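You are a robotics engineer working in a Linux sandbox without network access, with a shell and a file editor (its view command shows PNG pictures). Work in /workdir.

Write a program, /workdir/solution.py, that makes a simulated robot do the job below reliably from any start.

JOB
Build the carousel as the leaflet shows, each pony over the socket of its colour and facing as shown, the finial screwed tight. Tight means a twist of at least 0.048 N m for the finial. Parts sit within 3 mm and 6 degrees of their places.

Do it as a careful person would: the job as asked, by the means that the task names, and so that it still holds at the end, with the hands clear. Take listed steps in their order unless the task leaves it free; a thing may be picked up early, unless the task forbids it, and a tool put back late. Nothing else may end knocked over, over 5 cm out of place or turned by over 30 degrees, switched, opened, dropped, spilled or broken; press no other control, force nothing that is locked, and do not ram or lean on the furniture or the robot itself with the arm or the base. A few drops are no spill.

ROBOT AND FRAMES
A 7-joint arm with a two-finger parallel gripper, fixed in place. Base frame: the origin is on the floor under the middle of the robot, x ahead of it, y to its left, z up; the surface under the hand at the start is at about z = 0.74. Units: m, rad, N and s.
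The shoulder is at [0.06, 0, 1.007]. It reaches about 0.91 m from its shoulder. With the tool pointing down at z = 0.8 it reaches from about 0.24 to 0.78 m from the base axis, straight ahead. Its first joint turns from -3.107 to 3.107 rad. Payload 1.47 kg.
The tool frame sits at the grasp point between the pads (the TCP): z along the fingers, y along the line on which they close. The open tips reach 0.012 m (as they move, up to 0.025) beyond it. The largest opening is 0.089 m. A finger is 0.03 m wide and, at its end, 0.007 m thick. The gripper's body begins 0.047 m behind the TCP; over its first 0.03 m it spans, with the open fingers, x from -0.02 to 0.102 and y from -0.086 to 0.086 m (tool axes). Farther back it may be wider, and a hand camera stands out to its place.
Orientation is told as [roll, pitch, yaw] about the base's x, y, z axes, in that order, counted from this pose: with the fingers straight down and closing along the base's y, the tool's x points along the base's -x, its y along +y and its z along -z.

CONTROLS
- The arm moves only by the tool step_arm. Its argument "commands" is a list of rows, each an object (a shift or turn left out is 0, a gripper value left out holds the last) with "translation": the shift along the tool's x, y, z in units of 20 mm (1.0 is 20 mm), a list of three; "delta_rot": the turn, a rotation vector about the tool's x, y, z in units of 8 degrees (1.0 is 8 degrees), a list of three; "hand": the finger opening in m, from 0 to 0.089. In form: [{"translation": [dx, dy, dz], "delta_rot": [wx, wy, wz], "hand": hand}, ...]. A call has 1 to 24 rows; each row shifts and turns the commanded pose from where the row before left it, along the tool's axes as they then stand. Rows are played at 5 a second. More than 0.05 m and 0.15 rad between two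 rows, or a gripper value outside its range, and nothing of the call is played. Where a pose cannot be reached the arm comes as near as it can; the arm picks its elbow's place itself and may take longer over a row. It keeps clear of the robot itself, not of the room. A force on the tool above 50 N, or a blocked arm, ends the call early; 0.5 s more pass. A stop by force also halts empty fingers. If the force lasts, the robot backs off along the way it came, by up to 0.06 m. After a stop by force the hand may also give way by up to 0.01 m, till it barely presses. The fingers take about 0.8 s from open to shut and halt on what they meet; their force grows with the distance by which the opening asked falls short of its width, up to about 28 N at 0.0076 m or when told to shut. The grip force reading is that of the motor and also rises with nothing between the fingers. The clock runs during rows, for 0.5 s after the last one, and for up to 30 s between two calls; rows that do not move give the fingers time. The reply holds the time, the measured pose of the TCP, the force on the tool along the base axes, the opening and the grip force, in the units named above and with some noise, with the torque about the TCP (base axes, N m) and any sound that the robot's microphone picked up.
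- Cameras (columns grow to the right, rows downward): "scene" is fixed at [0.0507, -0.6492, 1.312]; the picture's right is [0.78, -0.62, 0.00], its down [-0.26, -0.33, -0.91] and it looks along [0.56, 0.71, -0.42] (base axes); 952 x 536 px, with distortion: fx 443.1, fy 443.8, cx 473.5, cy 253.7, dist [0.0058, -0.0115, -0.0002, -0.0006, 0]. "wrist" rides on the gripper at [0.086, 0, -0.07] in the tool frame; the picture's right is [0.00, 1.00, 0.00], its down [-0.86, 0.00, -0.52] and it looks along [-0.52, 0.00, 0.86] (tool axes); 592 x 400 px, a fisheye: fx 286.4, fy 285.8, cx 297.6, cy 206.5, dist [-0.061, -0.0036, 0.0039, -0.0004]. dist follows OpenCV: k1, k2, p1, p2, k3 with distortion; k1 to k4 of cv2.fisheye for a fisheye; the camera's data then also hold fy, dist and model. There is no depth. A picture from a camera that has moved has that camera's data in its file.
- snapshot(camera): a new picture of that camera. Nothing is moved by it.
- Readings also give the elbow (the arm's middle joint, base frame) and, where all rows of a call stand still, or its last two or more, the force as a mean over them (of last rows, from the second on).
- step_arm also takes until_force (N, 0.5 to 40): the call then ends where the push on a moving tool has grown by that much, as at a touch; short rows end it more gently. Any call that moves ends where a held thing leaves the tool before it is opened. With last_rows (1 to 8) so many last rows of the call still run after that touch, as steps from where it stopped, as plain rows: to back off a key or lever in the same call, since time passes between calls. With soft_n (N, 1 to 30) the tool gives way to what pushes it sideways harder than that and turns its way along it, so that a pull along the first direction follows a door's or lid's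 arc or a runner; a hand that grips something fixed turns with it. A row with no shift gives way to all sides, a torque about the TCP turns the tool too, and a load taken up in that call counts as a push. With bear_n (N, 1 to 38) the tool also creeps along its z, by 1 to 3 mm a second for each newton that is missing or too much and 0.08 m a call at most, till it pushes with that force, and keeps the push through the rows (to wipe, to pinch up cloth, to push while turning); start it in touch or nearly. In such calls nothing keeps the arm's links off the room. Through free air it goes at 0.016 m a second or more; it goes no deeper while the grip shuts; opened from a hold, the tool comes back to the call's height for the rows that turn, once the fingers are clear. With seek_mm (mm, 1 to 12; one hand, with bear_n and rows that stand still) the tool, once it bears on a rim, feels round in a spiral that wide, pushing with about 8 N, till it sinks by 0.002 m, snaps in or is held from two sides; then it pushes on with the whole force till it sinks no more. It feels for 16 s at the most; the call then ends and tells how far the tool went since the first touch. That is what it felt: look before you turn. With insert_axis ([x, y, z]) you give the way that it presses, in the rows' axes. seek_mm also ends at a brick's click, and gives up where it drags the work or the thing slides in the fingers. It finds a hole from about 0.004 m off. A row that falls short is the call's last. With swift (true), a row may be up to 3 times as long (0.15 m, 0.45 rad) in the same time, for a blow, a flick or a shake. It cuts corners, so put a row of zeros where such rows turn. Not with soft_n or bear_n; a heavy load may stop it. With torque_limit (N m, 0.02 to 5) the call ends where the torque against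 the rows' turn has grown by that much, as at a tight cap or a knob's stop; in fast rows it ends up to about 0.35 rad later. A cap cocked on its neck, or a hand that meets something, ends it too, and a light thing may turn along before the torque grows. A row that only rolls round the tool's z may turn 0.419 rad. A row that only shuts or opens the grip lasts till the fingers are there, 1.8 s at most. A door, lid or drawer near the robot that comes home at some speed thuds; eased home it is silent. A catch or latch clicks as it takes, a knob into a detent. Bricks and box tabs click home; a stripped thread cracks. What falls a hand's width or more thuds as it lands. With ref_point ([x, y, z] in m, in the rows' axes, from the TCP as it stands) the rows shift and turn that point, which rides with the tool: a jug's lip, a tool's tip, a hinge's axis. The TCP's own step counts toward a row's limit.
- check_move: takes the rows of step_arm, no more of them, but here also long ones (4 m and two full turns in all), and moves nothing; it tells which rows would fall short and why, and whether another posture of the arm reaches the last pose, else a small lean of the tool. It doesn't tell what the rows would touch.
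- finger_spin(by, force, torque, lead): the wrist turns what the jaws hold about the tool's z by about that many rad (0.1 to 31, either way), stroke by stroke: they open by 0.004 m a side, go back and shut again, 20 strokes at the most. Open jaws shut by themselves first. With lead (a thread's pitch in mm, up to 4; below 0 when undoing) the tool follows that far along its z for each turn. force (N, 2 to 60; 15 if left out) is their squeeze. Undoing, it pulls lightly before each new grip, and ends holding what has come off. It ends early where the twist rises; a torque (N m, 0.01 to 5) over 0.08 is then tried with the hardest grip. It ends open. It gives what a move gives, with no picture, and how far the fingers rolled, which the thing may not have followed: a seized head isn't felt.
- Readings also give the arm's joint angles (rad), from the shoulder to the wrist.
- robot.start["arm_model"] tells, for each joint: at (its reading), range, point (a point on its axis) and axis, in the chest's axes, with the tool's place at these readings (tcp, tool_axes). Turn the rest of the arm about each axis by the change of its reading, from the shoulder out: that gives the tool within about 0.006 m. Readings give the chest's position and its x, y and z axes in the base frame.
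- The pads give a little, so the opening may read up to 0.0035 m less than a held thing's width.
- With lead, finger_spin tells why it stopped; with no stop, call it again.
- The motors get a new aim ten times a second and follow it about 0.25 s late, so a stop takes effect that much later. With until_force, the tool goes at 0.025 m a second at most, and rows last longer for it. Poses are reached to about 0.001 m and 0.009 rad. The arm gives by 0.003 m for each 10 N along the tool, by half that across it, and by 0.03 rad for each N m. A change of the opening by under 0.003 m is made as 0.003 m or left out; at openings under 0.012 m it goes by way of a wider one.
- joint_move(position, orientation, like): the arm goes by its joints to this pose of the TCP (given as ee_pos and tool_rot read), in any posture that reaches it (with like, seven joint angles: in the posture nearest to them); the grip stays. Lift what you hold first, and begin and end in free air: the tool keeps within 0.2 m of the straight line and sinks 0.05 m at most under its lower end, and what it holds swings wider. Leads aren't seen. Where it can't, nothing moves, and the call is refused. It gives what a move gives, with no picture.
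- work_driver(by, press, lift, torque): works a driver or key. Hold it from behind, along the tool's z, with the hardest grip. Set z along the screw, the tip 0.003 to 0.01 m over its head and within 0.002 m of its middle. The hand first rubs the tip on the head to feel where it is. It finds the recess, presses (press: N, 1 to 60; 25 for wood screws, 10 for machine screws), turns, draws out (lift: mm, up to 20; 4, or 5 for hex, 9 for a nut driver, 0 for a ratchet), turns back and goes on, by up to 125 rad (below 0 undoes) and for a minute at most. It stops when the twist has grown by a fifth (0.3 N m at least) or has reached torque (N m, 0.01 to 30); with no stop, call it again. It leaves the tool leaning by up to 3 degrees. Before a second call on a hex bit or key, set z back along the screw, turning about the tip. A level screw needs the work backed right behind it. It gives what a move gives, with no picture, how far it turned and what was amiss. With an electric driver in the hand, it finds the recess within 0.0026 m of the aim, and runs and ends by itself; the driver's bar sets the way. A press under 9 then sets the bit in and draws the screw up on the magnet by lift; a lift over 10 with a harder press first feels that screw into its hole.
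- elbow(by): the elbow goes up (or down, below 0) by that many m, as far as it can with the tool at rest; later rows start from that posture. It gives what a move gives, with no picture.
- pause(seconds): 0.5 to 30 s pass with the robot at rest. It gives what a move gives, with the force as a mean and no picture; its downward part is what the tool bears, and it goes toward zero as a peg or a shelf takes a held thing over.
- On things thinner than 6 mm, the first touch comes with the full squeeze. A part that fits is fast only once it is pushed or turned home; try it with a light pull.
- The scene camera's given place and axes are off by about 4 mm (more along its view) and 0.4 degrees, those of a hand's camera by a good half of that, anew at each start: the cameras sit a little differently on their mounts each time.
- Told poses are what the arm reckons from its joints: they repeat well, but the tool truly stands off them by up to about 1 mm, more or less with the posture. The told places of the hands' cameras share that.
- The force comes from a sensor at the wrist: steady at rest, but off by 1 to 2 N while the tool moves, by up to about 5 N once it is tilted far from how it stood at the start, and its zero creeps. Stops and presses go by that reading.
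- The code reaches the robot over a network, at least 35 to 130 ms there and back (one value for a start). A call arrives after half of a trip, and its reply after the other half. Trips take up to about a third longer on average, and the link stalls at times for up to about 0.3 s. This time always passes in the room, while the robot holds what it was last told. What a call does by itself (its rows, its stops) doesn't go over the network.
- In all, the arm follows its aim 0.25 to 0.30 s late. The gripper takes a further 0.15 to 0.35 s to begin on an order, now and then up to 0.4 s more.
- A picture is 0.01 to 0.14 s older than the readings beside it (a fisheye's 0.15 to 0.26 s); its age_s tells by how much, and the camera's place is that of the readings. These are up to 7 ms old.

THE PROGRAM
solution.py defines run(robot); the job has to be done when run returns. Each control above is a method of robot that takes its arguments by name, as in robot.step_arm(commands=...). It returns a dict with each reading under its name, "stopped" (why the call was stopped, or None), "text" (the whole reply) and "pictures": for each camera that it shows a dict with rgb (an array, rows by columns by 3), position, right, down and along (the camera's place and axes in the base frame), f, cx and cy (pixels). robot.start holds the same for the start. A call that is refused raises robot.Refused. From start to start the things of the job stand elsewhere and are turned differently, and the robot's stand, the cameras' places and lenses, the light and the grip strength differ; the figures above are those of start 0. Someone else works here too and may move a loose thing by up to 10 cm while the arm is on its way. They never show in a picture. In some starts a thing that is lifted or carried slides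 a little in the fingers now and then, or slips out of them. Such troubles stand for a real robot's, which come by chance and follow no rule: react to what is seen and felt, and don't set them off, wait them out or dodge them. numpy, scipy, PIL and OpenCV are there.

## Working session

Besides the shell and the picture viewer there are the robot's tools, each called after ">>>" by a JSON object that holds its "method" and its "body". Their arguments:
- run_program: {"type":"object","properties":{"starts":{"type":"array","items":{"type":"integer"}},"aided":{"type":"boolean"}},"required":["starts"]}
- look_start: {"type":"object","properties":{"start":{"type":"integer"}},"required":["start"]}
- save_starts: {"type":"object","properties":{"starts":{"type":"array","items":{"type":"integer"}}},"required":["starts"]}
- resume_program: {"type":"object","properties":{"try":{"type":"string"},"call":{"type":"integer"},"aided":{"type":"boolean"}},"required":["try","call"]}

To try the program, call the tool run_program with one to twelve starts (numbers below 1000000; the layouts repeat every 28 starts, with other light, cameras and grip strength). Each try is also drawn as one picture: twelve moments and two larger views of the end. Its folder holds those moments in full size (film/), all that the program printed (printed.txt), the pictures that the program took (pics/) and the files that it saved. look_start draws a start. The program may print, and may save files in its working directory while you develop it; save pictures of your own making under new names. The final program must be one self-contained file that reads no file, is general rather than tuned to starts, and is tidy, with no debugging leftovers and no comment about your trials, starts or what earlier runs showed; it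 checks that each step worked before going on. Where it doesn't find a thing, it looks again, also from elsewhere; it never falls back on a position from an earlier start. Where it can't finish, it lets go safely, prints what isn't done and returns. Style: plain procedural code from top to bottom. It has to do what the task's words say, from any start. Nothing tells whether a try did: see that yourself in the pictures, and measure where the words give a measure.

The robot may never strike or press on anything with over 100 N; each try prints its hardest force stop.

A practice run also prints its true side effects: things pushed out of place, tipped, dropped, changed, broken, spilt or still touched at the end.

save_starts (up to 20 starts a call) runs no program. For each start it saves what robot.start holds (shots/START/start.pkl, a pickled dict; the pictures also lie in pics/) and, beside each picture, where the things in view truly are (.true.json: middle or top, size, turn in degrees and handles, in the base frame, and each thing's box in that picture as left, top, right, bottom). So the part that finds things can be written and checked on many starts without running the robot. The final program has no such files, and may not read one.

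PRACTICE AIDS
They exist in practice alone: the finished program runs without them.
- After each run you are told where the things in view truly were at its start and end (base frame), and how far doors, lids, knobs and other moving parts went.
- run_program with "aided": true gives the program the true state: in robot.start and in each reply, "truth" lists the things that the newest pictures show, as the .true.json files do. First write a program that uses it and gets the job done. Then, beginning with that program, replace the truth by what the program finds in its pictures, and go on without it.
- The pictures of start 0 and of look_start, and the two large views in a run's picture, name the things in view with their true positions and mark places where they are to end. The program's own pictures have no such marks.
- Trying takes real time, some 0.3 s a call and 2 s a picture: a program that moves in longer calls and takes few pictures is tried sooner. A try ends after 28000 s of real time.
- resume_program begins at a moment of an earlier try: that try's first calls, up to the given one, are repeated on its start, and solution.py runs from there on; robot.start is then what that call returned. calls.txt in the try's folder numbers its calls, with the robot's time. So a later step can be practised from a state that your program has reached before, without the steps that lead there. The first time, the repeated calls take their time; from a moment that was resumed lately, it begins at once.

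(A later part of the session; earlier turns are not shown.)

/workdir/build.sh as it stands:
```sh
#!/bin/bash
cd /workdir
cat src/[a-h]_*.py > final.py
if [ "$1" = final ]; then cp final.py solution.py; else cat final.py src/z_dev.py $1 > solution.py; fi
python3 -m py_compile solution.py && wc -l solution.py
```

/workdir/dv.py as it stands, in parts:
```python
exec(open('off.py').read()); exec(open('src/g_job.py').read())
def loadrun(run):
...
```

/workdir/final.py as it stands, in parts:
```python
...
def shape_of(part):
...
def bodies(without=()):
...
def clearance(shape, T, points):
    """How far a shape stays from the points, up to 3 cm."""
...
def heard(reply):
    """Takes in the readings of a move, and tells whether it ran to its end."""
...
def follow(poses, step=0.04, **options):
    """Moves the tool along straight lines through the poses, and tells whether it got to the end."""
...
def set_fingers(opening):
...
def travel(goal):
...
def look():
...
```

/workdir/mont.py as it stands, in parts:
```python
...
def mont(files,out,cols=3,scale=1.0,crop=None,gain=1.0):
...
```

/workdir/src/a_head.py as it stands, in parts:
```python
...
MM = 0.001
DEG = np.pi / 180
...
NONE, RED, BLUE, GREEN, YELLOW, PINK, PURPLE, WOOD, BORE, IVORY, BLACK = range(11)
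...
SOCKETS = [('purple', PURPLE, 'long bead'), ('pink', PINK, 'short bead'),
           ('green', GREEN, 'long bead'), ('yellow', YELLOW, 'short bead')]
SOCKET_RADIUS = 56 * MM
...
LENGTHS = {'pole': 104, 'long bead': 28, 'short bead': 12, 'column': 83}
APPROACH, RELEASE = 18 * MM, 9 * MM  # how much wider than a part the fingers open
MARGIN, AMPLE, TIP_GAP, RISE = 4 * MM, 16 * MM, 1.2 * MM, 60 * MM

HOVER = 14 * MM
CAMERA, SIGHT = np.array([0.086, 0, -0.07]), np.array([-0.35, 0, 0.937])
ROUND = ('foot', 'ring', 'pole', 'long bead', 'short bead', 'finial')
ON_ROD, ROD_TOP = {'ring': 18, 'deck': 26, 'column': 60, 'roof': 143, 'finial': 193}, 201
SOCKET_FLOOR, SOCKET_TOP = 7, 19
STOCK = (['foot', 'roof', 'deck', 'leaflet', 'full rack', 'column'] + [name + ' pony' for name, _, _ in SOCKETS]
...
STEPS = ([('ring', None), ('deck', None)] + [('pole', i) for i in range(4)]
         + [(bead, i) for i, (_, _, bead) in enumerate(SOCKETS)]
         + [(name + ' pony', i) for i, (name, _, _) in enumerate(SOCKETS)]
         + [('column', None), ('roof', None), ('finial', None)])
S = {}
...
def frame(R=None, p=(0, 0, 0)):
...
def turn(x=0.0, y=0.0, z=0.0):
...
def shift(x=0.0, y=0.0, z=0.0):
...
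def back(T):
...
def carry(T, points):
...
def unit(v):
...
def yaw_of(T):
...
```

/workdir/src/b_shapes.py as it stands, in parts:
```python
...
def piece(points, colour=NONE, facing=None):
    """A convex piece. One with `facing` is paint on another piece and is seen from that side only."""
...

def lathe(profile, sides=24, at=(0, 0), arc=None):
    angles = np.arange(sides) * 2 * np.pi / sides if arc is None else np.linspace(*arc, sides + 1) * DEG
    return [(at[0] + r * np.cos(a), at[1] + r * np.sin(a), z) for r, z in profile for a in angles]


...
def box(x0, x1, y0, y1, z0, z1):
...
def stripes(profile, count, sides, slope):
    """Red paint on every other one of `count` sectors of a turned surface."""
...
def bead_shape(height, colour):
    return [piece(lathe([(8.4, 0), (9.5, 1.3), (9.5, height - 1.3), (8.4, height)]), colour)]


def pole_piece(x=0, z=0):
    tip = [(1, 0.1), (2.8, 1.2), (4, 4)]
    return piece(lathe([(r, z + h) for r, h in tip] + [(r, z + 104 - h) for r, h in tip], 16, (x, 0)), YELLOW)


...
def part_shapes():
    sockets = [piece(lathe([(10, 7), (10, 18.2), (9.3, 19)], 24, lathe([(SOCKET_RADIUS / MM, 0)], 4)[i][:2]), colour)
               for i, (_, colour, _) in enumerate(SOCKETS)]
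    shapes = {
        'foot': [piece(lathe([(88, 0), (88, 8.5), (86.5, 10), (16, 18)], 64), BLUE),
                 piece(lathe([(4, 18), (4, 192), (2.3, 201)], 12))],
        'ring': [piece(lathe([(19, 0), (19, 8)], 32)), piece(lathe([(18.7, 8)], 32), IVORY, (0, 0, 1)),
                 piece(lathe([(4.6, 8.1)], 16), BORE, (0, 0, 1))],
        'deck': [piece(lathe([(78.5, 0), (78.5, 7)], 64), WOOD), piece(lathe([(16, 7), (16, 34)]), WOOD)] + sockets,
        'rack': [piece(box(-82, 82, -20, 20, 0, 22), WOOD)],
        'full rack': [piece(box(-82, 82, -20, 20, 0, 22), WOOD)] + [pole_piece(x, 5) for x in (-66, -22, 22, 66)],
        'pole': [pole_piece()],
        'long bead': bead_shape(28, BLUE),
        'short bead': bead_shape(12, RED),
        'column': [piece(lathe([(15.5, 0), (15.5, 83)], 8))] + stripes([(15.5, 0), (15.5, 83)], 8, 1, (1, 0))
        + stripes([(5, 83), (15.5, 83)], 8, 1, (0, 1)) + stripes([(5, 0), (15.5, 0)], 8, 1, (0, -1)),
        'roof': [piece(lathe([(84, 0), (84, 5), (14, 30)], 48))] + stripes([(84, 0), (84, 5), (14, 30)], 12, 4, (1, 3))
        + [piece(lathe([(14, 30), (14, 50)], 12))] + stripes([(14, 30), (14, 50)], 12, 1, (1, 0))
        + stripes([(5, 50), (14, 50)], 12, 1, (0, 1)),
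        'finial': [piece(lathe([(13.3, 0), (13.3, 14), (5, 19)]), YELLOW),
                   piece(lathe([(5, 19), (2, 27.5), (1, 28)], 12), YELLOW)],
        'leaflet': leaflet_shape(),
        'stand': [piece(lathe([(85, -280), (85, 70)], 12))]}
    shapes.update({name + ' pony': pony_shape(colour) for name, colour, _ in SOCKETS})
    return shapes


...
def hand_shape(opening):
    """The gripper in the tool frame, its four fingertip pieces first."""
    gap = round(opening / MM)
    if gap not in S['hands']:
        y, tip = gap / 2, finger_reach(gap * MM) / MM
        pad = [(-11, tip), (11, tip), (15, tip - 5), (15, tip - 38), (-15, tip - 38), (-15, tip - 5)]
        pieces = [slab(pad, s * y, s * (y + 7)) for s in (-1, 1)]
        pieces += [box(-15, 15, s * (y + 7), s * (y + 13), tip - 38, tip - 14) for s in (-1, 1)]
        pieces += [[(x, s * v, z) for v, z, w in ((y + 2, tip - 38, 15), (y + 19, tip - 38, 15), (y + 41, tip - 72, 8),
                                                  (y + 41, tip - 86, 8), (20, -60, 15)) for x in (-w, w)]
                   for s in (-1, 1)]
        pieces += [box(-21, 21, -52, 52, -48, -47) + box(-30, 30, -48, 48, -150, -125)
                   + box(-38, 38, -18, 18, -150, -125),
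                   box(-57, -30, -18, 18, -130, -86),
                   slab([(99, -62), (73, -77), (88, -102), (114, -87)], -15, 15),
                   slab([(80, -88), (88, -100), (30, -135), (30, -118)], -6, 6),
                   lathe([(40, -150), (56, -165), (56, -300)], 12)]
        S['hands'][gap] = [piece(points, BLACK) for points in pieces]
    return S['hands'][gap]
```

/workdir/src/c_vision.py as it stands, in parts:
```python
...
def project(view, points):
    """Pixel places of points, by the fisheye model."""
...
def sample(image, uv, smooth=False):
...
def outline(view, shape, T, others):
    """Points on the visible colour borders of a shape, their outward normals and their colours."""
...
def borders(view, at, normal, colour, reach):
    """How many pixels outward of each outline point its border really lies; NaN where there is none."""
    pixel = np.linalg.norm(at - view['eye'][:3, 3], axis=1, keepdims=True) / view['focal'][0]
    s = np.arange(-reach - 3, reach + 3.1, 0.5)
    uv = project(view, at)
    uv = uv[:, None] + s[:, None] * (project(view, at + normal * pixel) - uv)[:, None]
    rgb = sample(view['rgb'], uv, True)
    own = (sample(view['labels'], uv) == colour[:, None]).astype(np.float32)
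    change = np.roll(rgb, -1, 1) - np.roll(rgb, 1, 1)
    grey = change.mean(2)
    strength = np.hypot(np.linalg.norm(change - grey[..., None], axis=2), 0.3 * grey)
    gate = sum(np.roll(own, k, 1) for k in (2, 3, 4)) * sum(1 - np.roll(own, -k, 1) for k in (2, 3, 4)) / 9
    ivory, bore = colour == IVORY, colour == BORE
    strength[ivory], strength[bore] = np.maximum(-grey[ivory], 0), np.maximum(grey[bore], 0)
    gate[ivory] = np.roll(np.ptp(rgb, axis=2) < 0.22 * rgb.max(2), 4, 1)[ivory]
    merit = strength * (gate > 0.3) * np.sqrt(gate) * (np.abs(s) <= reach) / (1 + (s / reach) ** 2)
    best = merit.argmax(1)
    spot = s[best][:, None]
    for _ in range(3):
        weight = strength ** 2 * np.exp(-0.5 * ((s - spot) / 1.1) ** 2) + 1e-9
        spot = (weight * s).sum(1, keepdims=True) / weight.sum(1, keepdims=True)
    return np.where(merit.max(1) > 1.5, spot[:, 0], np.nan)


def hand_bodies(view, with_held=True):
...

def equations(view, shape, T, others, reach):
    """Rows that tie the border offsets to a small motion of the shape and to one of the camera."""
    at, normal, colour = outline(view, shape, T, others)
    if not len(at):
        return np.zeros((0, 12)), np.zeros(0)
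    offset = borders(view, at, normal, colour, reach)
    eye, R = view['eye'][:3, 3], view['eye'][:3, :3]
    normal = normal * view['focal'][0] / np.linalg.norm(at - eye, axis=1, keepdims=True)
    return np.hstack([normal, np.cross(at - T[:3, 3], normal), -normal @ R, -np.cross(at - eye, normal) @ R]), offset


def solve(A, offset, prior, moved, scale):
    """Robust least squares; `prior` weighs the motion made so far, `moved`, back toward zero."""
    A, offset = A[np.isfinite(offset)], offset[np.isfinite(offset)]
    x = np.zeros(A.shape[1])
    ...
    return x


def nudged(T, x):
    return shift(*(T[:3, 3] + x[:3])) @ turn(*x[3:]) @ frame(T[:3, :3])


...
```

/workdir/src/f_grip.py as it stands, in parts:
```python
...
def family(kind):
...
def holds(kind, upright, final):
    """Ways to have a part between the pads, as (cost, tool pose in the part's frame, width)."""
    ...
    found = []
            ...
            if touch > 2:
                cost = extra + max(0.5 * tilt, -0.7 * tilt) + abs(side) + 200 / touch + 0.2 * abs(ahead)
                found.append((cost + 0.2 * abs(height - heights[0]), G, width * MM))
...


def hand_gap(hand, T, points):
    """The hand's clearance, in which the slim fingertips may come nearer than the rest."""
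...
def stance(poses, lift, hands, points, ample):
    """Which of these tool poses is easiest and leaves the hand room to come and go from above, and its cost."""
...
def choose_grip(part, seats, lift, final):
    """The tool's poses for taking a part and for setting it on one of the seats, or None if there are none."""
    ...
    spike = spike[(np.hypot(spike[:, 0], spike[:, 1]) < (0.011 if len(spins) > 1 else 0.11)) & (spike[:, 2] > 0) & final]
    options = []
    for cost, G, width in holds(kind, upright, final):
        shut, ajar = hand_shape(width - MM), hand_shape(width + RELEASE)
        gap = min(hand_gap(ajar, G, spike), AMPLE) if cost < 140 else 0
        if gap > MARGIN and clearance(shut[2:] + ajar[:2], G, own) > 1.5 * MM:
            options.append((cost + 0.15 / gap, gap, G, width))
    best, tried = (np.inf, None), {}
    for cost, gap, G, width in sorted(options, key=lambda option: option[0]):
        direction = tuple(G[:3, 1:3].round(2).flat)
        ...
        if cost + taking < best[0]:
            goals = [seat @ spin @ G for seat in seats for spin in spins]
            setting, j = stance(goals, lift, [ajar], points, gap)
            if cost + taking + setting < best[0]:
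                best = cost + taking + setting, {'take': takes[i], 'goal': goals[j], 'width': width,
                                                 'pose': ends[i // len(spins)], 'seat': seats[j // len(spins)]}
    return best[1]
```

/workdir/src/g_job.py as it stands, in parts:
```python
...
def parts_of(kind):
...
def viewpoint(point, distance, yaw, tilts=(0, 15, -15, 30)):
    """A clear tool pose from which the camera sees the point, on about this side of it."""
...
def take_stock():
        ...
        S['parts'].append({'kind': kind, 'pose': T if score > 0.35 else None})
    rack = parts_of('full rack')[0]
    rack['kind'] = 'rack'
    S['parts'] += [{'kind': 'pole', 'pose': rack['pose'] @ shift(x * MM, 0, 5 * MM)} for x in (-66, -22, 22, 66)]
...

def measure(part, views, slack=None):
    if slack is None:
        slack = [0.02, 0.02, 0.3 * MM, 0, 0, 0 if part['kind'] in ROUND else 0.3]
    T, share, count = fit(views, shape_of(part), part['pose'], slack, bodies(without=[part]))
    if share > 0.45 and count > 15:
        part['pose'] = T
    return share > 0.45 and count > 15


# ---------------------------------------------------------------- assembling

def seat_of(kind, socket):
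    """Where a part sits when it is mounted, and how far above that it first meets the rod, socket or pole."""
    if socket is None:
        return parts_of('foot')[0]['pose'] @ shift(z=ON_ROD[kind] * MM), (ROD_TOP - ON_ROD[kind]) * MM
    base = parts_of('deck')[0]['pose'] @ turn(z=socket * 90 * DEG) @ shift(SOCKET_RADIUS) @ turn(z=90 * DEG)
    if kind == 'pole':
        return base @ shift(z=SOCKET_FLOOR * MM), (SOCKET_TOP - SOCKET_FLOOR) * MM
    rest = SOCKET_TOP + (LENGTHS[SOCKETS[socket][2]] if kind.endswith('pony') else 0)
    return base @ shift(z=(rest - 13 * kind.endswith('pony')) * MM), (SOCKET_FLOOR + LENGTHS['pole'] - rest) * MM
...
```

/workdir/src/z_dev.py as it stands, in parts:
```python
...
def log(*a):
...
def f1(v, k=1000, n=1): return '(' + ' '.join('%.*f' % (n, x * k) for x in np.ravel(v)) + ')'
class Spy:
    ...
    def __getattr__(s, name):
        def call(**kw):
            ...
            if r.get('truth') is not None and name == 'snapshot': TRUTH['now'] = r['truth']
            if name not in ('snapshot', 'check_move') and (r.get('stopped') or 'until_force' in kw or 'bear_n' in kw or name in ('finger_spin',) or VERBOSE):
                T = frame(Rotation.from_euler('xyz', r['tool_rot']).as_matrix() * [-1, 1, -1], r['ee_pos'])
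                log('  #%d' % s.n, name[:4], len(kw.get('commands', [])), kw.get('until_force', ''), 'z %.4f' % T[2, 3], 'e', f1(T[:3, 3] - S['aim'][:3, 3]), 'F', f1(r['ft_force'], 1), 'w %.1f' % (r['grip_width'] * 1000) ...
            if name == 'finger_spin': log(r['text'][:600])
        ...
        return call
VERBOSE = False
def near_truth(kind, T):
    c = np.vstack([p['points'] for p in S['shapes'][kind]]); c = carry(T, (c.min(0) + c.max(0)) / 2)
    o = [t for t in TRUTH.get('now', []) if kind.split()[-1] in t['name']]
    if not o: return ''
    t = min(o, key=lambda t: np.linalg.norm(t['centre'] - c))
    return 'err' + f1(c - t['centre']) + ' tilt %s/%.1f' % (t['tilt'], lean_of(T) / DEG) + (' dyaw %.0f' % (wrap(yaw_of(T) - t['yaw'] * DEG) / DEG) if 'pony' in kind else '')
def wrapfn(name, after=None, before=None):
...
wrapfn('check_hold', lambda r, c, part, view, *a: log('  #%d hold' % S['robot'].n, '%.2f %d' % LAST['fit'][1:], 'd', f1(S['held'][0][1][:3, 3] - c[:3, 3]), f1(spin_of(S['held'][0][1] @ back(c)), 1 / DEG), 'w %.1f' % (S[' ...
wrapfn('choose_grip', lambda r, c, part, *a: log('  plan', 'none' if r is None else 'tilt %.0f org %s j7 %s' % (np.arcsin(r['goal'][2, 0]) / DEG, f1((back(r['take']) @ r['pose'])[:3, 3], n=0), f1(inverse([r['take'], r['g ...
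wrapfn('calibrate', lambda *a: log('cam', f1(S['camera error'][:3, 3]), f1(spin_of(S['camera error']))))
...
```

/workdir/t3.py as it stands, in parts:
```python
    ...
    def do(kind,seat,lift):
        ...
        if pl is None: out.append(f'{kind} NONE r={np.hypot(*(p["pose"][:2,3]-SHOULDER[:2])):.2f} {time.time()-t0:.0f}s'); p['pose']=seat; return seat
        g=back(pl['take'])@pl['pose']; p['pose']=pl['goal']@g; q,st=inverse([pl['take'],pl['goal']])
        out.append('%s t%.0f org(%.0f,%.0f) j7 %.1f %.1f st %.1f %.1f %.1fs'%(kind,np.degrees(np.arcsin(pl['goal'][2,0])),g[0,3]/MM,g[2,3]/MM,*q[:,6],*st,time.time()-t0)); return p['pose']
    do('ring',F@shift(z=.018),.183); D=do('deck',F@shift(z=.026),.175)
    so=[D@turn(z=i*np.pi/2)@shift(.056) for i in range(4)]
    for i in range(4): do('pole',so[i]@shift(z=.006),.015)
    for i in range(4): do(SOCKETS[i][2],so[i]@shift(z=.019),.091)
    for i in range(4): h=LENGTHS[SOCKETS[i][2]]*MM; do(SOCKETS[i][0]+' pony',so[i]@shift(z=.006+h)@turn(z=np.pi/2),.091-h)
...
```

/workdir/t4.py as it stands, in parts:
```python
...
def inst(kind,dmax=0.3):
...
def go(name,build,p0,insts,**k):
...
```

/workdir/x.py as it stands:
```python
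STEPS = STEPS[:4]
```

View /workdir/v/a.png

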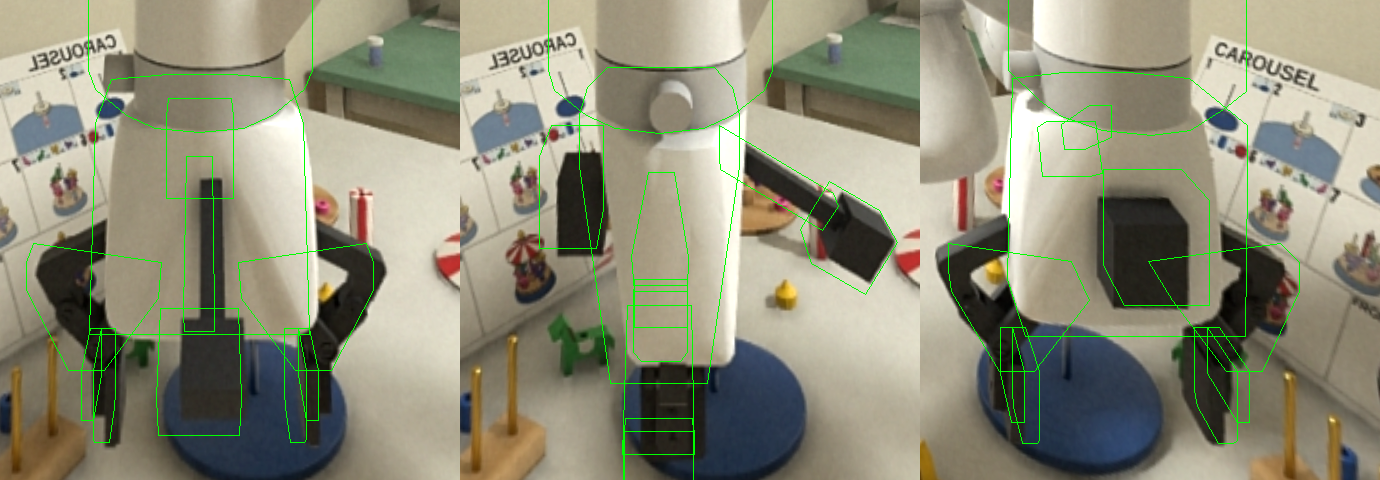

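```bash
cd /workdir && python3 - <<'E'
s=open('src/b_shapes.py').read()
s=s.replace("box(-21, 21, -52, 52, -48, -47) + box(-30, 30, -48, 48, -150, -125)","box(-21, 36, -52, 52, -48, -47) + box(-30, 36, -48, 48, -150, -125)")
open('src/b_shapes.py','w').write(s)
s=open('src/c_vision.py').read()
s=s.replace("    rgb = sample(view['rgb'], uv, True)\n","    rgb = 150 * (sample(view['rgb'], uv, True) / 150) ** 1.8\n").replace("np.ptp(rgb, axis=2) < 0.22 * rgb.max(2)","np.ptp(rgb, axis=2) < 0.35 * rgb.max(2)").replace("merit.max(1) > 1.5","merit.max(1) > 0.8")
open('src/c_vision.py','w').write(s)
E
cat > t5.py <<'E'
exec(open('t4.py').read().split("if __name__")[0])
go('foot',lambda p:[piece(lathe([(p[0]-p[2],0),(p[0],p[2]),(p[0],p[1]),(p[0]-1.5,p[1]+1.5),(16,18)],64),BLUE)],[88,10,1],inst('foot',.42),free=(0,1))
go('deck',lambda p:[piece(lathe([(p[0]-p[5],0),(p[0],p[5]),(p[0],p[1]-p[5]),(p[0]-p[5],p[1])],64),WOOD),piece(lathe([(16,7),(16,34)]),WOOD)]+[piece(lathe([(p[2]-p[7],p[6]),(p[2],p[6]+p[7]),(p[2],p[3]-p[7]),(p[2]-p[7],p[3])],24,lathe([(p[4],0)],4)[i][:2]),c) for i,(_,c,_) in enumerate(SOCKETS)],[78.5,8,10,20,56,1,8,.8],inst('deck'))
bead=lambda col,h:lambda p:[piece(lathe([(p[0]-p[1],0),(p[0],p[1]),(p[0],h-p[2]),(p[0]-p[2],h)]),col)]
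go('long',bead(BLUE,28),[9.5,1.8,1.8],inst('long bead',.35),free=(0,1))
go('short',bead(RED,12),[9.5,1.8,1.8],inst('short bead',.35),free=(0,1))
go('finial',lambda p:[piece(lathe([(p[0]-p[5],0),(p[0],p[5]),(p[0],p[1]),(p[6],p[2])]),YELLOW),piece(lathe([(p[6],p[2]),(p[4],p[3]-.5),(1,p[3])],12),YELLOW)],[12.8,13,18,27.5,2,.5,6],inst('finial'),free=(0,1))
go('pole',lambda p:[piece(lathe([(p[0],20),(p[0],p[1]-p[2]),(p[0]-p[2],p[1])],16),YELLOW)],[4,104,1.5],inst('pole',.3),free=(0,1))
ims=[]
for n,_,c in SOCKETS:
  for T,vs,o in inst(n+' pony',.26):
    for v in vs:
        eye=carry(back(T),v['eye'][:3,3]); print(n,eye*1000)
        if abs(eye[1])<0.05: continue
        a,b=np.meshgrid(np.arange(-40,45,1/7),np.arange(65,-8,-1/7)); im=np.clip(sample(v['rgb'],project(v,carry(T,np.dstack([a,0*a+8*np.sign(eye[1]),b])*MM)),True)[:,:,::-1]*1.5,0,255).astype(np.uint8)
        for p in S['shapes'][n+' pony']: cv2.polylines(im,[cv2.convexHull(((p['points'][:,[0,2]]/MM*(1,-1)+(40,65))*7).astype(np.int32))],True,(0,0,0),1)
        ims.append(im)
mont(ims[:2],'v/a.png',2)
E
python3 t5.py
```

```text
foot 12 views [87.6, 10.1, 0.6] bias 0.15 med 0.21 1s
deck 8 views [77.4, 7.2, 9.6, 19.8, 56.1, 0.5, 7.8, 0.7] bias 0.67 med 0.40 7s
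long 5 views [9.1, 2.0, 1.8] bias 0.18 med 0.29 0s
short 8 views [9.2, 0.7, 2.6] bias 0.12 med 0.35 0s
finial 5 views [12.7, 13.9, 18.6, 27.6, 2.0, 0.9, 6.5] bias 0.12 med 0.31 1s
pole 12 views [4.1, 104.1, 1.2] bias -0.19 med 0.44 1s
pink [ 23.88  19.76 169.23]
pink [  5.71 110.11 135.53]
green [-146.83   39.79  123.47]
yellow [-121.99   62.24  169.23]
yellow [-105.87  152.98  135.53]
```

View /workdir/v/a.png

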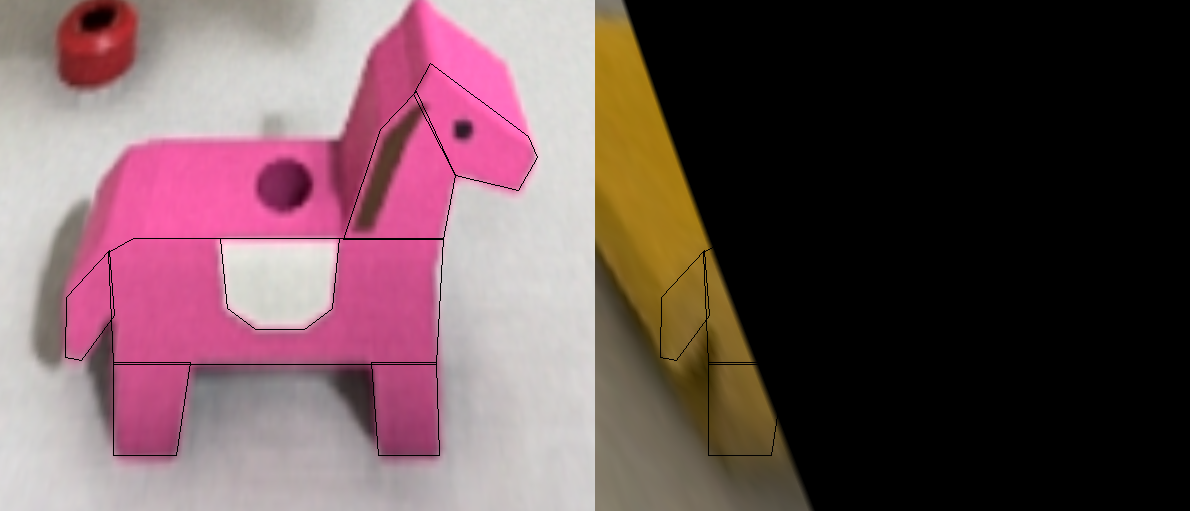

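```bash
cd /workdir && python3 - <<'E'
import re
def sub(f,a,b):
    s=open(f).read(); assert a in s,(f,a); open(f,'w').write(s.replace(a,b))
def cut(f,a,b,new):
    s=open(f).read(); i=s.index(a); j=s.index(b,i) if b else len(s); open(f,'w').write(s[:i]+new+s[j:])
B='src/b_shapes.py'
sub(B,"[(8.4, 0), (9.5, 1.3), (9.5, height - 1.3), (8.4, height)]","[(7.7, 0), (9.3, 1.6), (9.3, height - 2), (7.3, height)]")
sub(B,"[(10, 7), (10, 18.2), (9.3, 19)]","[(9.2, 7.7), (9.8, 8.4), (9.8, 19.2), (9.1, 20)]")
sub(B,"    sockets = [piece(lathe([(9.2, 7.7), (9.8, 8.4), (9.8, 19.2), (9.1, 20)], 24, lathe([(SOCKET_RADIUS / MM, 0)], 4)[i][:2]), colour)\n               for i, (_, colour, _) in enumerate(SOCKETS)]\n",
"    sockets = [piece(lathe([(9.2, 7.7), (9.8, 8.4), (9.8, 19.2), (9.1, 20)], 24, at), colour)\n               for at, (_, colour, _) in zip(lathe([(SOCKET_RADIUS / MM, 0)], 4), SOCKETS)]\n    roof = [(82, 0), (82, 6.5), (14, 30)]\n")
sub(B,"[(88, 0), (88, 8.5), (86.5, 10), (16, 18)]","[(87.2, 0), (87.8, 0.6), (87.8, 10), (86.3, 11.6), (16, 18)]")
sub(B,"[piece(lathe([(78.5, 0), (78.5, 7)], 64), WOOD), piece(lathe([(16, 7), (16, 34)]), WOOD)] + sockets","[piece(lathe([(77.4, 0), (78, 0.6), (78, 7), (77.4, 7.6)], 64), WOOD),\n                 piece(lathe([(16, 7), (16, 34)]), WOOD)] + sockets")
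s=open(B).read(); open(B,'w').write(s.replace("box(-82, 82, -20, 20, 0, 22)","box(-85, 85, -22, 22, 0, 24.5)"))
sub(B,"[piece(lathe([(84, 0), (84, 5), (14, 30)], 48))] + stripes([(84, 0), (84, 5), (14, 30)], 12, 4, (1, 3))","[piece(lathe(roof, 48))] + stripes(roof, 12, 4, (1, 3))")
sub(B,"[(13.3, 0), (13.3, 14), (5, 19)]","[(11.9, 0), (12.8, 0.9), (12.8, 14), (6.5, 18.6)]")
sub(B,"[(5, 19), (2, 27.5), (1, 28)]","[(6.5, 18.6), (2, 27.1), (1, 27.6)]")
sub(B,"[(1, 0.1), (2.8, 1.2), (4, 4)]","[(2.6, 0), (4, 1.4)]")
sub(B,"    return shapes\n","""    shapes['base'] = shapes['foot'] + [moved_piece(p, ON_ROD['deck'] * MM) for p in shapes['deck']]
    return shapes
""")
sub(B,"def lathe(","""def moved_piece(p, up):
    return piece(p['points'] / MM + (0, 0, up / MM), p['colour'])


def lathe(""")
sub(B,"moved_piece(p, ON_ROD['deck'] * MM) for p in shapes['deck']]","piece(p['points'] / MM + (0, 0, ON_ROD['deck']), p['colour'])\n                                       for p in shapes['deck']]")
cut(B,"def moved_piece","def lathe(","")
C='src/c_vision.py'
cut(C,"def equations(","def solve(",'''def equations(view, shape, T, others, reach, pivot):
    """Rows that tie the border offsets to a small motion of the shape, to blur, and to a motion of the camera."""
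    at, normal, colour = outline(view, shape, T, others)
    if not len(at):
        return np.zeros((0, 13)), np.zeros(0)
    offset = borders(view, at, normal, colour, reach)
    eye, R = view['eye'][:3, 3], view['eye'][:3, :3]
    normal = normal * view['focal'][0] / np.linalg.norm(at - eye, axis=1, keepdims=True)
    return np.hstack([normal, np.cross(at - pivot, normal), np.where(colour == BORE, -1, 1)[:, None],
                      -normal @ R, -np.cross(at - eye, normal) @ R]), offset


''')
cut(C,"def nudged(",None,'''def nudged(T, x, pivot=None):
    pivot = T[:3, 3] if pivot is None else pivot
    return shift(*(pivot + x[:3])) @ turn(*x[3:6]) @ shift(*-pivot) @ T


def fit(views, shape, T, slack, others=(), reaches=(8, 4, 2, 2), axes=None, pivot=None):
    """Fits a shape's pose to the views; `slack` tells how freely it may shift along and turn about the axes.

    A pivot is given for a part in the fingers. Returns the pose, the share of the outline that the pictures
    confirm, and the number of outline points.
    """
    both = np.eye(7)
    both[:6, :6] = np.kron(np.eye(2), np.eye(3) if axes is None else axes)
    prior = both @ np.diag(1 / np.maximum([*slack, BLUR], 1e-6) ** 2) @ both.T
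    moved = np.zeros(7)
    for reach in reaches:
        centre = T[:3, 3] if pivot is None else pivot
        rows = [equations(view, shape, T, list(others) + hand_bodies(view, pivot is None), reach, centre)
                for view in views]
        A, offset = np.vstack([a[:, :7] for a, _ in rows]), np.concatenate([b for _, b in rows])
        x = solve(A, offset, prior, moved, max(0.5, reach / 6))
        T = nudged(T, x, centre)
        moved[:6] += x[:6]
    return T, (np.abs(A @ x - offset) < 1.2).sum() / max(len(offset), 1), len(offset)


def calibrate(views, parts):
    """Finds how the camera sits on its mount, from parts that stood still while it moved round them."""
    flat = [1, 1, 1e-6, 1e-6, 1e-6, 1, BLUR]
    prior = np.diag(1 / np.array(flat * len(parts) + [0.5 * MM] * 3 + [0.001] * 3) ** 2)
    moved = np.zeros(len(prior))
    for reach in (10, 6, 3, 2, 2):
        blocks, offsets = [], []
        for view, (i, part) in product(views, enumerate(parts)):
            others = bodies(without=[part]) + hand_bodies(view)
            rows, offset = equations(view, shape_of(part), part['pose'], others, reach, part['pose'][:3, 3])
            block = np.zeros((len(rows), len(prior)))
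            block[:, 7 * i:7 * i + 7], block[:, -6:] = rows[:, :7], rows[:, 7:]
            blocks.append(block)
            offsets.append(offset)
        x = solve(np.vstack(blocks), np.concatenate(offsets), prior, moved, max(0.6, reach / 5))
        moved[-6:] += x[-6:]
        for i, part in enumerate(parts):
            part['pose'] = nudged(part['pose'], x[7 * i:])
        S['camera error'] = S['camera error'] @ shift(*x[-6:-3]) @ turn(*x[-3:])
        for view in views:
            view['eye'] = view['told'] @ S['camera error']
''')
A='src/a_head.py'
sub(A,"HOVER = 14 * MM\n","HOVER = 14 * MM\nBLUR = 0.1  # pixels by which a part may look too large or too small\nSLIDES = {'ring': (0, 25, 50, 70), 'deck': (0, 25, 45), 'long bead': (0, 15, 30), 'short bead': (0, 15, 30),\n          'column': (0, 15)}  # mm that a part may slide down by itself where the hand can't follow\n")
sub(A,"SOCKET_FLOOR, SOCKET_TOP = 7, 19","SOCKET_FLOOR, SOCKET_TOP = 33, 46")
F='src/f_grip.py'
sub(F,"cost = extra + max(0.5 * tilt, -0.7 * tilt) + abs(side)","cost = extra + 0.25 * abs(tilt) + 0.25 * abs(tilt - 25) + abs(side)")
cut(F,"    options = []","    best, tried",'''    options = []
    for (cost, G, width), slide in product(holds(kind, upright, final), SLIDES.get(kind, [0]) if final else [0]):
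        shut, ajar, let_go = hand_shape(width - MM), hand_shape(width + RELEASE), shift(z=slide * MM)
        gap = hand_gap(ajar, let_go @ G, spike) if cost < 140 else 0
        if gap > MARGIN and clearance(shut[2:] + ajar[:2], G, own) > 1.5 * MM:
            options.append((cost + 0.15 / gap + 0.25 * slide + 6 * bool(slide), gap, G, width, let_go))
''')
sub(F,"for cost, gap, G, width in sorted","for cost, gap, G, width, let_go in sorted")
sub(F,"goals = [seat @ spin @ G for","goals = [seat @ let_go @ spin @ G for")
sub(F,"stance(goals, lift, [ajar]","stance(goals, lift - let_go[2, 3], [ajar]")
sub(F,"'width': width,\n","'width': width, 'slide': let_go[2, 3],\n")
G='src/g_job.py'
cut(G,"def measure(","# ----",'''def measure(part, views, slack=None):
    if slack is None:
        slack = [0.02, 0.02, 0.1 * MM, 0, 0, 0 if part['kind'] in ROUND else 0.3]
    T, share, count = fit(views, shape_of(part), part['pose'], slack, bodies(without=[part]))
    if share > 0.45 and count > 15:
        place(part, T)
    return share > 0.45 and count > 15


def place(part, T):
    """Notes a part's new pose; what is mounted on the base goes with the base."""
    if part is S['base']:
        for rider in S['parts']:
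            if 'step' in rider:
                rider['pose'] = T @ back(part['pose']) @ rider['pose']
    part['pose'] = T


''')
sub(G,"    rack = parts_of('full rack')[0]\n","    S['base'] = parts_of('foot')[0]\n    rack = parts_of('full rack')[0]\n")
cut(G,"def seat_of(",None,'''def mounted(kind, socket):
    return next((part for part in S['parts'] if part.get('step') == (kind, socket)), None)


def seat_of(kind, socket):
    """Where a part sits when it is mounted, and where it first meets the rod, the socket or the pole."""
    base = S['base']['pose']
    if socket is None:
        return base @ shift(z=ON_ROD[kind] * MM), base @ shift(z=ROD_TOP * MM)
    base = base @ turn(z=socket * 90 * DEG) @ shift(SOCKET_RADIUS) @ turn(z=90 * DEG)
    if kind == 'pole':
        return base @ shift(z=SOCKET_FLOOR * MM), base @ shift(z=SOCKET_TOP * MM)
    top = frame(base[:3, :3], carry(mounted('pole', socket)['pose'], np.array([0, 0, LENGTHS['pole'] * MM])))
    if family(kind) == 'pony':
        return base @ shift(z=(SOCKET_TOP + LENGTHS[SOCKETS[socket][2]] - BELLY) * MM), top @ shift(z=-BELLY * MM)
    return base @ shift(z=SOCKET_TOP * MM), top


def check_hold(part, view, slack):
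    shape, grip = S['held'][0]
    T = view['tool'] @ grip
    across = unit(np.cross(view['tool'][:3, 1], T[:3, 2]))
    axes = np.column_stack([across, np.cross(T[:3, 2], across), T[:3, 2]])
    spin = 0.02 if part['kind'] in ('deck', 'column', 'roof') else 0.002
    pads = carry(view['tool'], np.array([0, 0, 0.015]))
    T, share, count = fit([view], shape, T, [slack, 0.2 * MM, slack, 0.002, slack / 0.03, spin], bodies(),
                          axes=axes, pivot=pads)
    S['held'] = [(shape, back(view['tool']) @ T)]
    return share


def pick(part, plan):
    set_fingers(plan['width'] + APPROACH)
    views = []
    if plan['take'][2, 0] < -0.2:
        travel(viewpoint(part['pose'][:3, 3], 0.2, yaw_of(plan['take']), (15, 0, 30)))
        views.append(look())
    travel(shift(z=RISE) @ plan['take'])
    if not measure(part, views + [look()]):
        raise RuntimeError('not where it was')
    take = part['pose'] @ back(plan['pose']) @ plan['take']
    follow([shift(z=0.04) @ take])
    if not follow([take], 5 * MM, until_force=6):
        raise RuntimeError('met something')
    set_fingers(0)
    if abs(S['opening'] - plan['width'] + MM) > 4 * MM:
        raise RuntimeError('missed')
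    grip = back(S['tool']) @ part['pose']
    grip[1, 3] = (back(take) @ part['pose'])[1, 3]
    S['held'] = [(shape_of(part), grip)]
    part['pose'] = None
    check_hold(part, look(), 0.1 * MM)
    follow([shift(z=0.02) @ take], 5 * MM)
    follow([shift(z=RISE) @ take])


def tool_for(seat, plan, kind):
    """The tool pose near the planned one that puts the held part on the seat."""
    grip = S['held'][0][1]
    if family(kind) != 'pony':
        seat = seat @ turn(z=yaw_of(back(seat) @ plan['goal'] @ grip))
    return seat @ back(grip)


def thread(entry, depth):
    """Feels for the way in, first at the entry and then in widening rings round it; gives the offset that worked."""
    rings = [(0, 0)] + [(r * MM, a) for r, count in ((2.2, 6), (4.4, 11)) for a in np.arange(count) * 2 * np.pi / count]
    for radius, angle in rings:
        aside = shift(radius * np.cos(angle), radius * np.sin(angle))
        follow([shift(z=4 * MM) @ aside @ entry])
        if follow([shift(z=-depth) @ aside @ entry], 1.5 * MM, until_force=4):
            return aside
        follow([shift(z=5 * MM) @ S['aim']])
    raise RuntimeError('found no way in')


def inspect(part):
    point = carry(S['base']['pose'], np.array([0, 0, 0.05]))
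    travel(viewpoint(point, 0.25, yaw_of(S['tool']), (10, 0, 20, -10)))
    view = look()
    measure(S['base'], [view])
    for pole in parts_of('pole'):
        if 'step' in pole:
            measure(pole, [view], [0.05 * MM, 0.05 * MM, 0.05 * MM, 0.02, 0.02, 0])
    if part['kind'] not in ('pole', 'deck'):
        measure(part, [view], [0.3 * MM, 0.3 * MM, MM, 0.005, 0.005, 0 if part['kind'] in ROUND else 0.3])


def mount(kind, socket):
    part = next(part for part in parts_of(kind) if 'step' not in part)
    seat, entry = seat_of(kind, socket)
    plan = choose_grip(part, [seat], entry[2, 3] - seat[2, 3] + HOVER, True)
    if plan is None:
        raise RuntimeError('no grip')
    part['pose'] = plan['pose']
    pick(part, plan)
    travel(shift(z=HOVER) @ tool_for(entry, plan, kind))
    view = look()
    check_hold(part, view, 0.3 * MM)
    measure(S['base'], [view], [0.3 * MM, 0.3 * MM, 0.1 * MM, 0, 0, 0.01 * (S['base']['kind'] == 'base')])
    seat, entry = (tool_for(T, plan, kind) for T in seat_of(kind, socket))
    if kind == 'finial':
        return finial(entry)
    aside = thread(entry, 9 * MM)
    goal = aside @ shift(z=plan['slide']) @ seat
    if goal[2, 3] + 4 * MM > S['aim'][2, 3] or follow([shift(z=4 * MM) @ goal], 5 * MM, until_force=8):
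        if not plan['slide']:
            follow([shift(z=-6 * MM) @ goal], 1 * MM, until_force=3)
    heard(S['robot'].pause(seconds=0.5))
    T = shift(z=-plan['slide']) @ S['tool'] @ S['held'][0][1]
    set_fingers(plan['width'] + RELEASE)
    S['held'] = []
    follow([shift(z=entry[2, 3] + HOVER + 0.01 - S['aim'][2, 3]) @ S['aim']], 0.02)
    seat = seat_of(kind, socket)[0]
    log('  seated at', f1((back(seat) @ T)[:3, 3]))
    part['pose'], part['step'] = seat @ turn(z=yaw_of(back(seat) @ T)), (kind, socket)
    if kind == 'deck':
        S['base'].update(kind='base', pose=part['pose'] @ shift(z=-ON_ROD['deck'] * MM))
        part['pose'] = np.zeros((4, 4))
        S['parts'] = [other for other in S['parts'] if other is not part]
    inspect(part)


def run(robot):
    S.update({'robot': robot, 'hands': {}, 'held': [], 'parts': [], 'shapes': part_shapes(), 'camera error': np.eye(4)})
    heard(robot.start)
    S['aim'] = S['tool']
    take_stock()
    for kind, socket in STEPS:
        mount(kind, socket)
''')
sub(A,"SOCKET_FLOOR, SOCKET_TOP = 33, 46","SOCKET_FLOOR, SOCKET_TOP, BELLY = 33, 46, 13")
Z='src/z_dev.py'
sub(Z,"(r.get('stopped') or '')[:110])","short(r.get('stopped')))")
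sub(Z,"VERBOSE = False\n","VERBOSE = False\nSEEN = set()\ndef short(t):\n    if not t: return ''\n    k = ''.join(c for c in t if not c.isdigit()); new = k not in SEEN; SEEN.add(k)\n    return t[:300] if new else t[:50]\n")
sub(Z,"'tilt %.0f org %s j7 %s' % (np.arcsin(r['goal'][2, 0]) / DEG,","'tilt %.0f slide %.0f org %s j7 %s' % (np.arcsin(r['goal'][2, 0]) / DEG, r['slide'] * 1000,")
sub(Z,"    c = np.vstack([p['points'] for p in S['shapes'][kind]])","    kind = kind.replace('base', 'foot'); c = np.vstack([p['points'] for p in S['shapes'][kind]])")
sub(Z,"'until_force' in kw or ","")
E
echo "STEPS = STEPS[:11]" > x.py; ./build.sh x.py
sed -i "s/'\*\*'//; s/so\[i\]@shift(z=.006),.015/so[i]@shift(z=.007),.013/; s/so\[i\]@shift(z=.019)/so[i]@shift(z=.02)/; s/out.append('%s t%.0f org/out.append('%s s%.0f t%.0f org/; s/%(kind,np.degrees/%(kind,pl['slide']*1000,np.degrees/; s/p\['pose'\]=pl\['goal'\]@g/p['pose']=shift(z=-pl['slide'])@pl['goal']@g/" t3.py; python3 t3.py
```

```text
1131 solution.py
0 ring s0 t-40 org(12,25) j7 0.8 -0.3 st 0.0 0.0 2.4s | deck s0 t-40 org(17,37) j7 -1.1 -0.1 st 0.0 0.0 1.5s | pole s0 t-0 org(0,101) j7 0.6 0.3 st 0.0 0.0 1.4s | pole s0 t5 org(-8,100) j7 0.7 -0.4 st 0.0 0.0 1.2s | pole s0 t-0 org(0,91) j7 0.7 0.8 st 0.0 0.0 0.7s | pole s0 t5 org(-7,90) j7 0.0 -0.3 st 0.0 0.1 0.6s | long bead s30 t10 org(-3,29) j7 2.5 -2.0 st 0.3 0.0 2.9s | short bead s30 t5 org(-1,28) j7 -1.5 2.1 st 0.1 0.0 1.9s | long bead s30 t5 org(-1,29) j7 -0.2 1.7 st 0.0 0.0 1.9s | short bead s30 t-5 org(1,28) j7 -0.1 1.5 st 0.0 0.0 2.0s | purple pony NONE r=0.76 1s | pink pony s0 t-5 org(-20,57) j7 -2.3 -2.0 st 0.8 0.1 0.9s | green pony s0 t-10 org(-17,53) j7 0.8 2.4 st 0.0 0.5 0.9s | yellow pony NONE r=0.27 1s | column s15 t10 org(-12,91) j7 1.3 0.3 st 0.1 0.0 1.7s | roof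 s0 t-0 org(0,56) j7 -0.0 0.1 st 0.3 0.0 0.8s | finial s0 t-0 org(-0,28) j7 0.1 0.1 st 0.5 0.0 0.3s
9 ring s0 t-40 org(12,25) j7 -0.1 -0.9 st 0.0 0.0 2.3s | deck s0 t-40 org(17,37) j7 -1.5 0.7 st 0.2 0.0 1.5s | pole s0 t15 org(-23,98) j7 -0.4 1.4 st 0.0 0.0 1.3s | pole s0 t10 org(-15,99) j7 -0.3 -0.8 st 0.0 0.0 1.5s | pole s0 t10 org(-15,99) j7 -0.2 -2.3 st 0.0 0.0 1.8s | pole s0 t10 org(-15,99) j7 -0.1 1.8 st 0.0 0.0 0.9s | long bead s30 t5 org(-1,29) j7 2.2 0.0 st 0.0 0.2 2.0s | short bead s30 t5 org(-1,28) j7 -0.3 -0.7 st 0.4 0.0 2.0s | long bead s0 t40 org(-10,34) j7 -1.1 -2.2 st 0.7 0.0 1.7s | short bead s30 t-5 org(1,28) j7 -0.0 -0.2 st 0.1 0.0 1.8s | purple pony s0 t-10 org(-17,53) j7 -1.2 1.8 st 0.4 0.1 0.7s | pink pony NONE r=0.80 1s | green pony s0 t-10 org(-17,53) j7 1.5 -1.0 st 0.0 0.0 0.7s | yellow pony NONE r=0.76 1s | column s15 t10 org(-12,91) j7 0.5 0.1 st 0.0 0.0 1.6s | roof s0 t10 org(-7,55) j7 0.0 0.3 st 0.1 0.0 0.7s | finial s0 t-0 org(0,28) j7 -0.1 0.2 st 0.6 0.0 0.2s
```

>>> {"method": "run_program", "body": {"starts": [0], "aided": true}}

```text
start 0: the program ran to its end; ended at 434 s after 277 calls; force stops 0; side effects: none; picture: runs/009_start0/film.png
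truly, at the start (base frame, m): carousel foot middle [0.475, -0.046, 0.84], turned 177.0 degrees; bearing ring middle [0.643, 0.067, 0.744], turned 26.0 degrees; carousel deck middle [0.656, 0.293, 0.757], turned 166.0 degrees; carousel pole middle [0.582, -0.204, 0.797], turned -97.0 degrees; short bead middle [0.467, -0.373, 0.746], turned 71.0 degrees; wooden pony middle [0.324, -0.283, 0.768], turned 97.0 degrees; carousel pole middle [0.577, -0.247, 0.797], turned -97.0 degrees; long bead middle [0.644, -0.204, 0.754], turned -9.0 degrees; wooden pony middle [0.616, -0.084, 0.768], turned -61.0 degrees; carousel pole middle [0.571, -0.291, 0.797], turned -97.0 degrees; short bead middle [0.395, -0.327, 0.746], turned 172.0 degrees; wooden pony middle [0.297, -0.126, 0.768], turned 118.0 degrees; carousel pole middle [0.566, -0.335, 0.797], turned -97.0 degrees; long bead middle [0.271, -0.273, 0.754], turned -180.0 degrees; wooden pony middle [0.707, -0.388, 0.768], turned 44.0 degrees; striped column middle [0.512, 0.252, 0.781], turned -144.0 degrees
truly, at the end (base frame, m): carousel foot middle [0.471, -0.046, 0.84], turned 178.0 degrees; carousel deck middle [0.472, -0.046, 0.783], turned 23.0 degrees; carousel pole middle [0.42, -0.068, 0.827], turned -68.0 degrees; short bead middle [0.486, -0.461, 0.75], turned 82.0 degrees; wooden pony middle [0.324, -0.283, 0.768], turned 97.0 degrees; carousel pole middle [0.449, 0.006, 0.827], turned -82.0 degrees; long bead middle [0.644, -0.204, 0.754], turned -9.0 degrees; wooden pony middle [0.616, -0.084, 0.768], turned -61.0 degrees; carousel pole middle [0.523, -0.024, 0.827], turned -37.0 degrees; short bead middle [0.395, -0.327, 0.746], turned 172.0 degrees; wooden pony middle [0.297, -0.126, 0.768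], turned 118.0 degrees; carousel pole middle [0.494, -0.097, 0.827], turned -67.0 degrees; long bead middle [0.494, -0.098, 0.801], turned -171.0 degrees; wooden pony middle [0.707, -0.388, 0.768], turned 44.0 degrees; striped column middle [0.512, 0.252, 0.781], turned -144.0 degrees; striped canopy middle [0.357, 0.335, 0.765], turned -85.0 degrees
```

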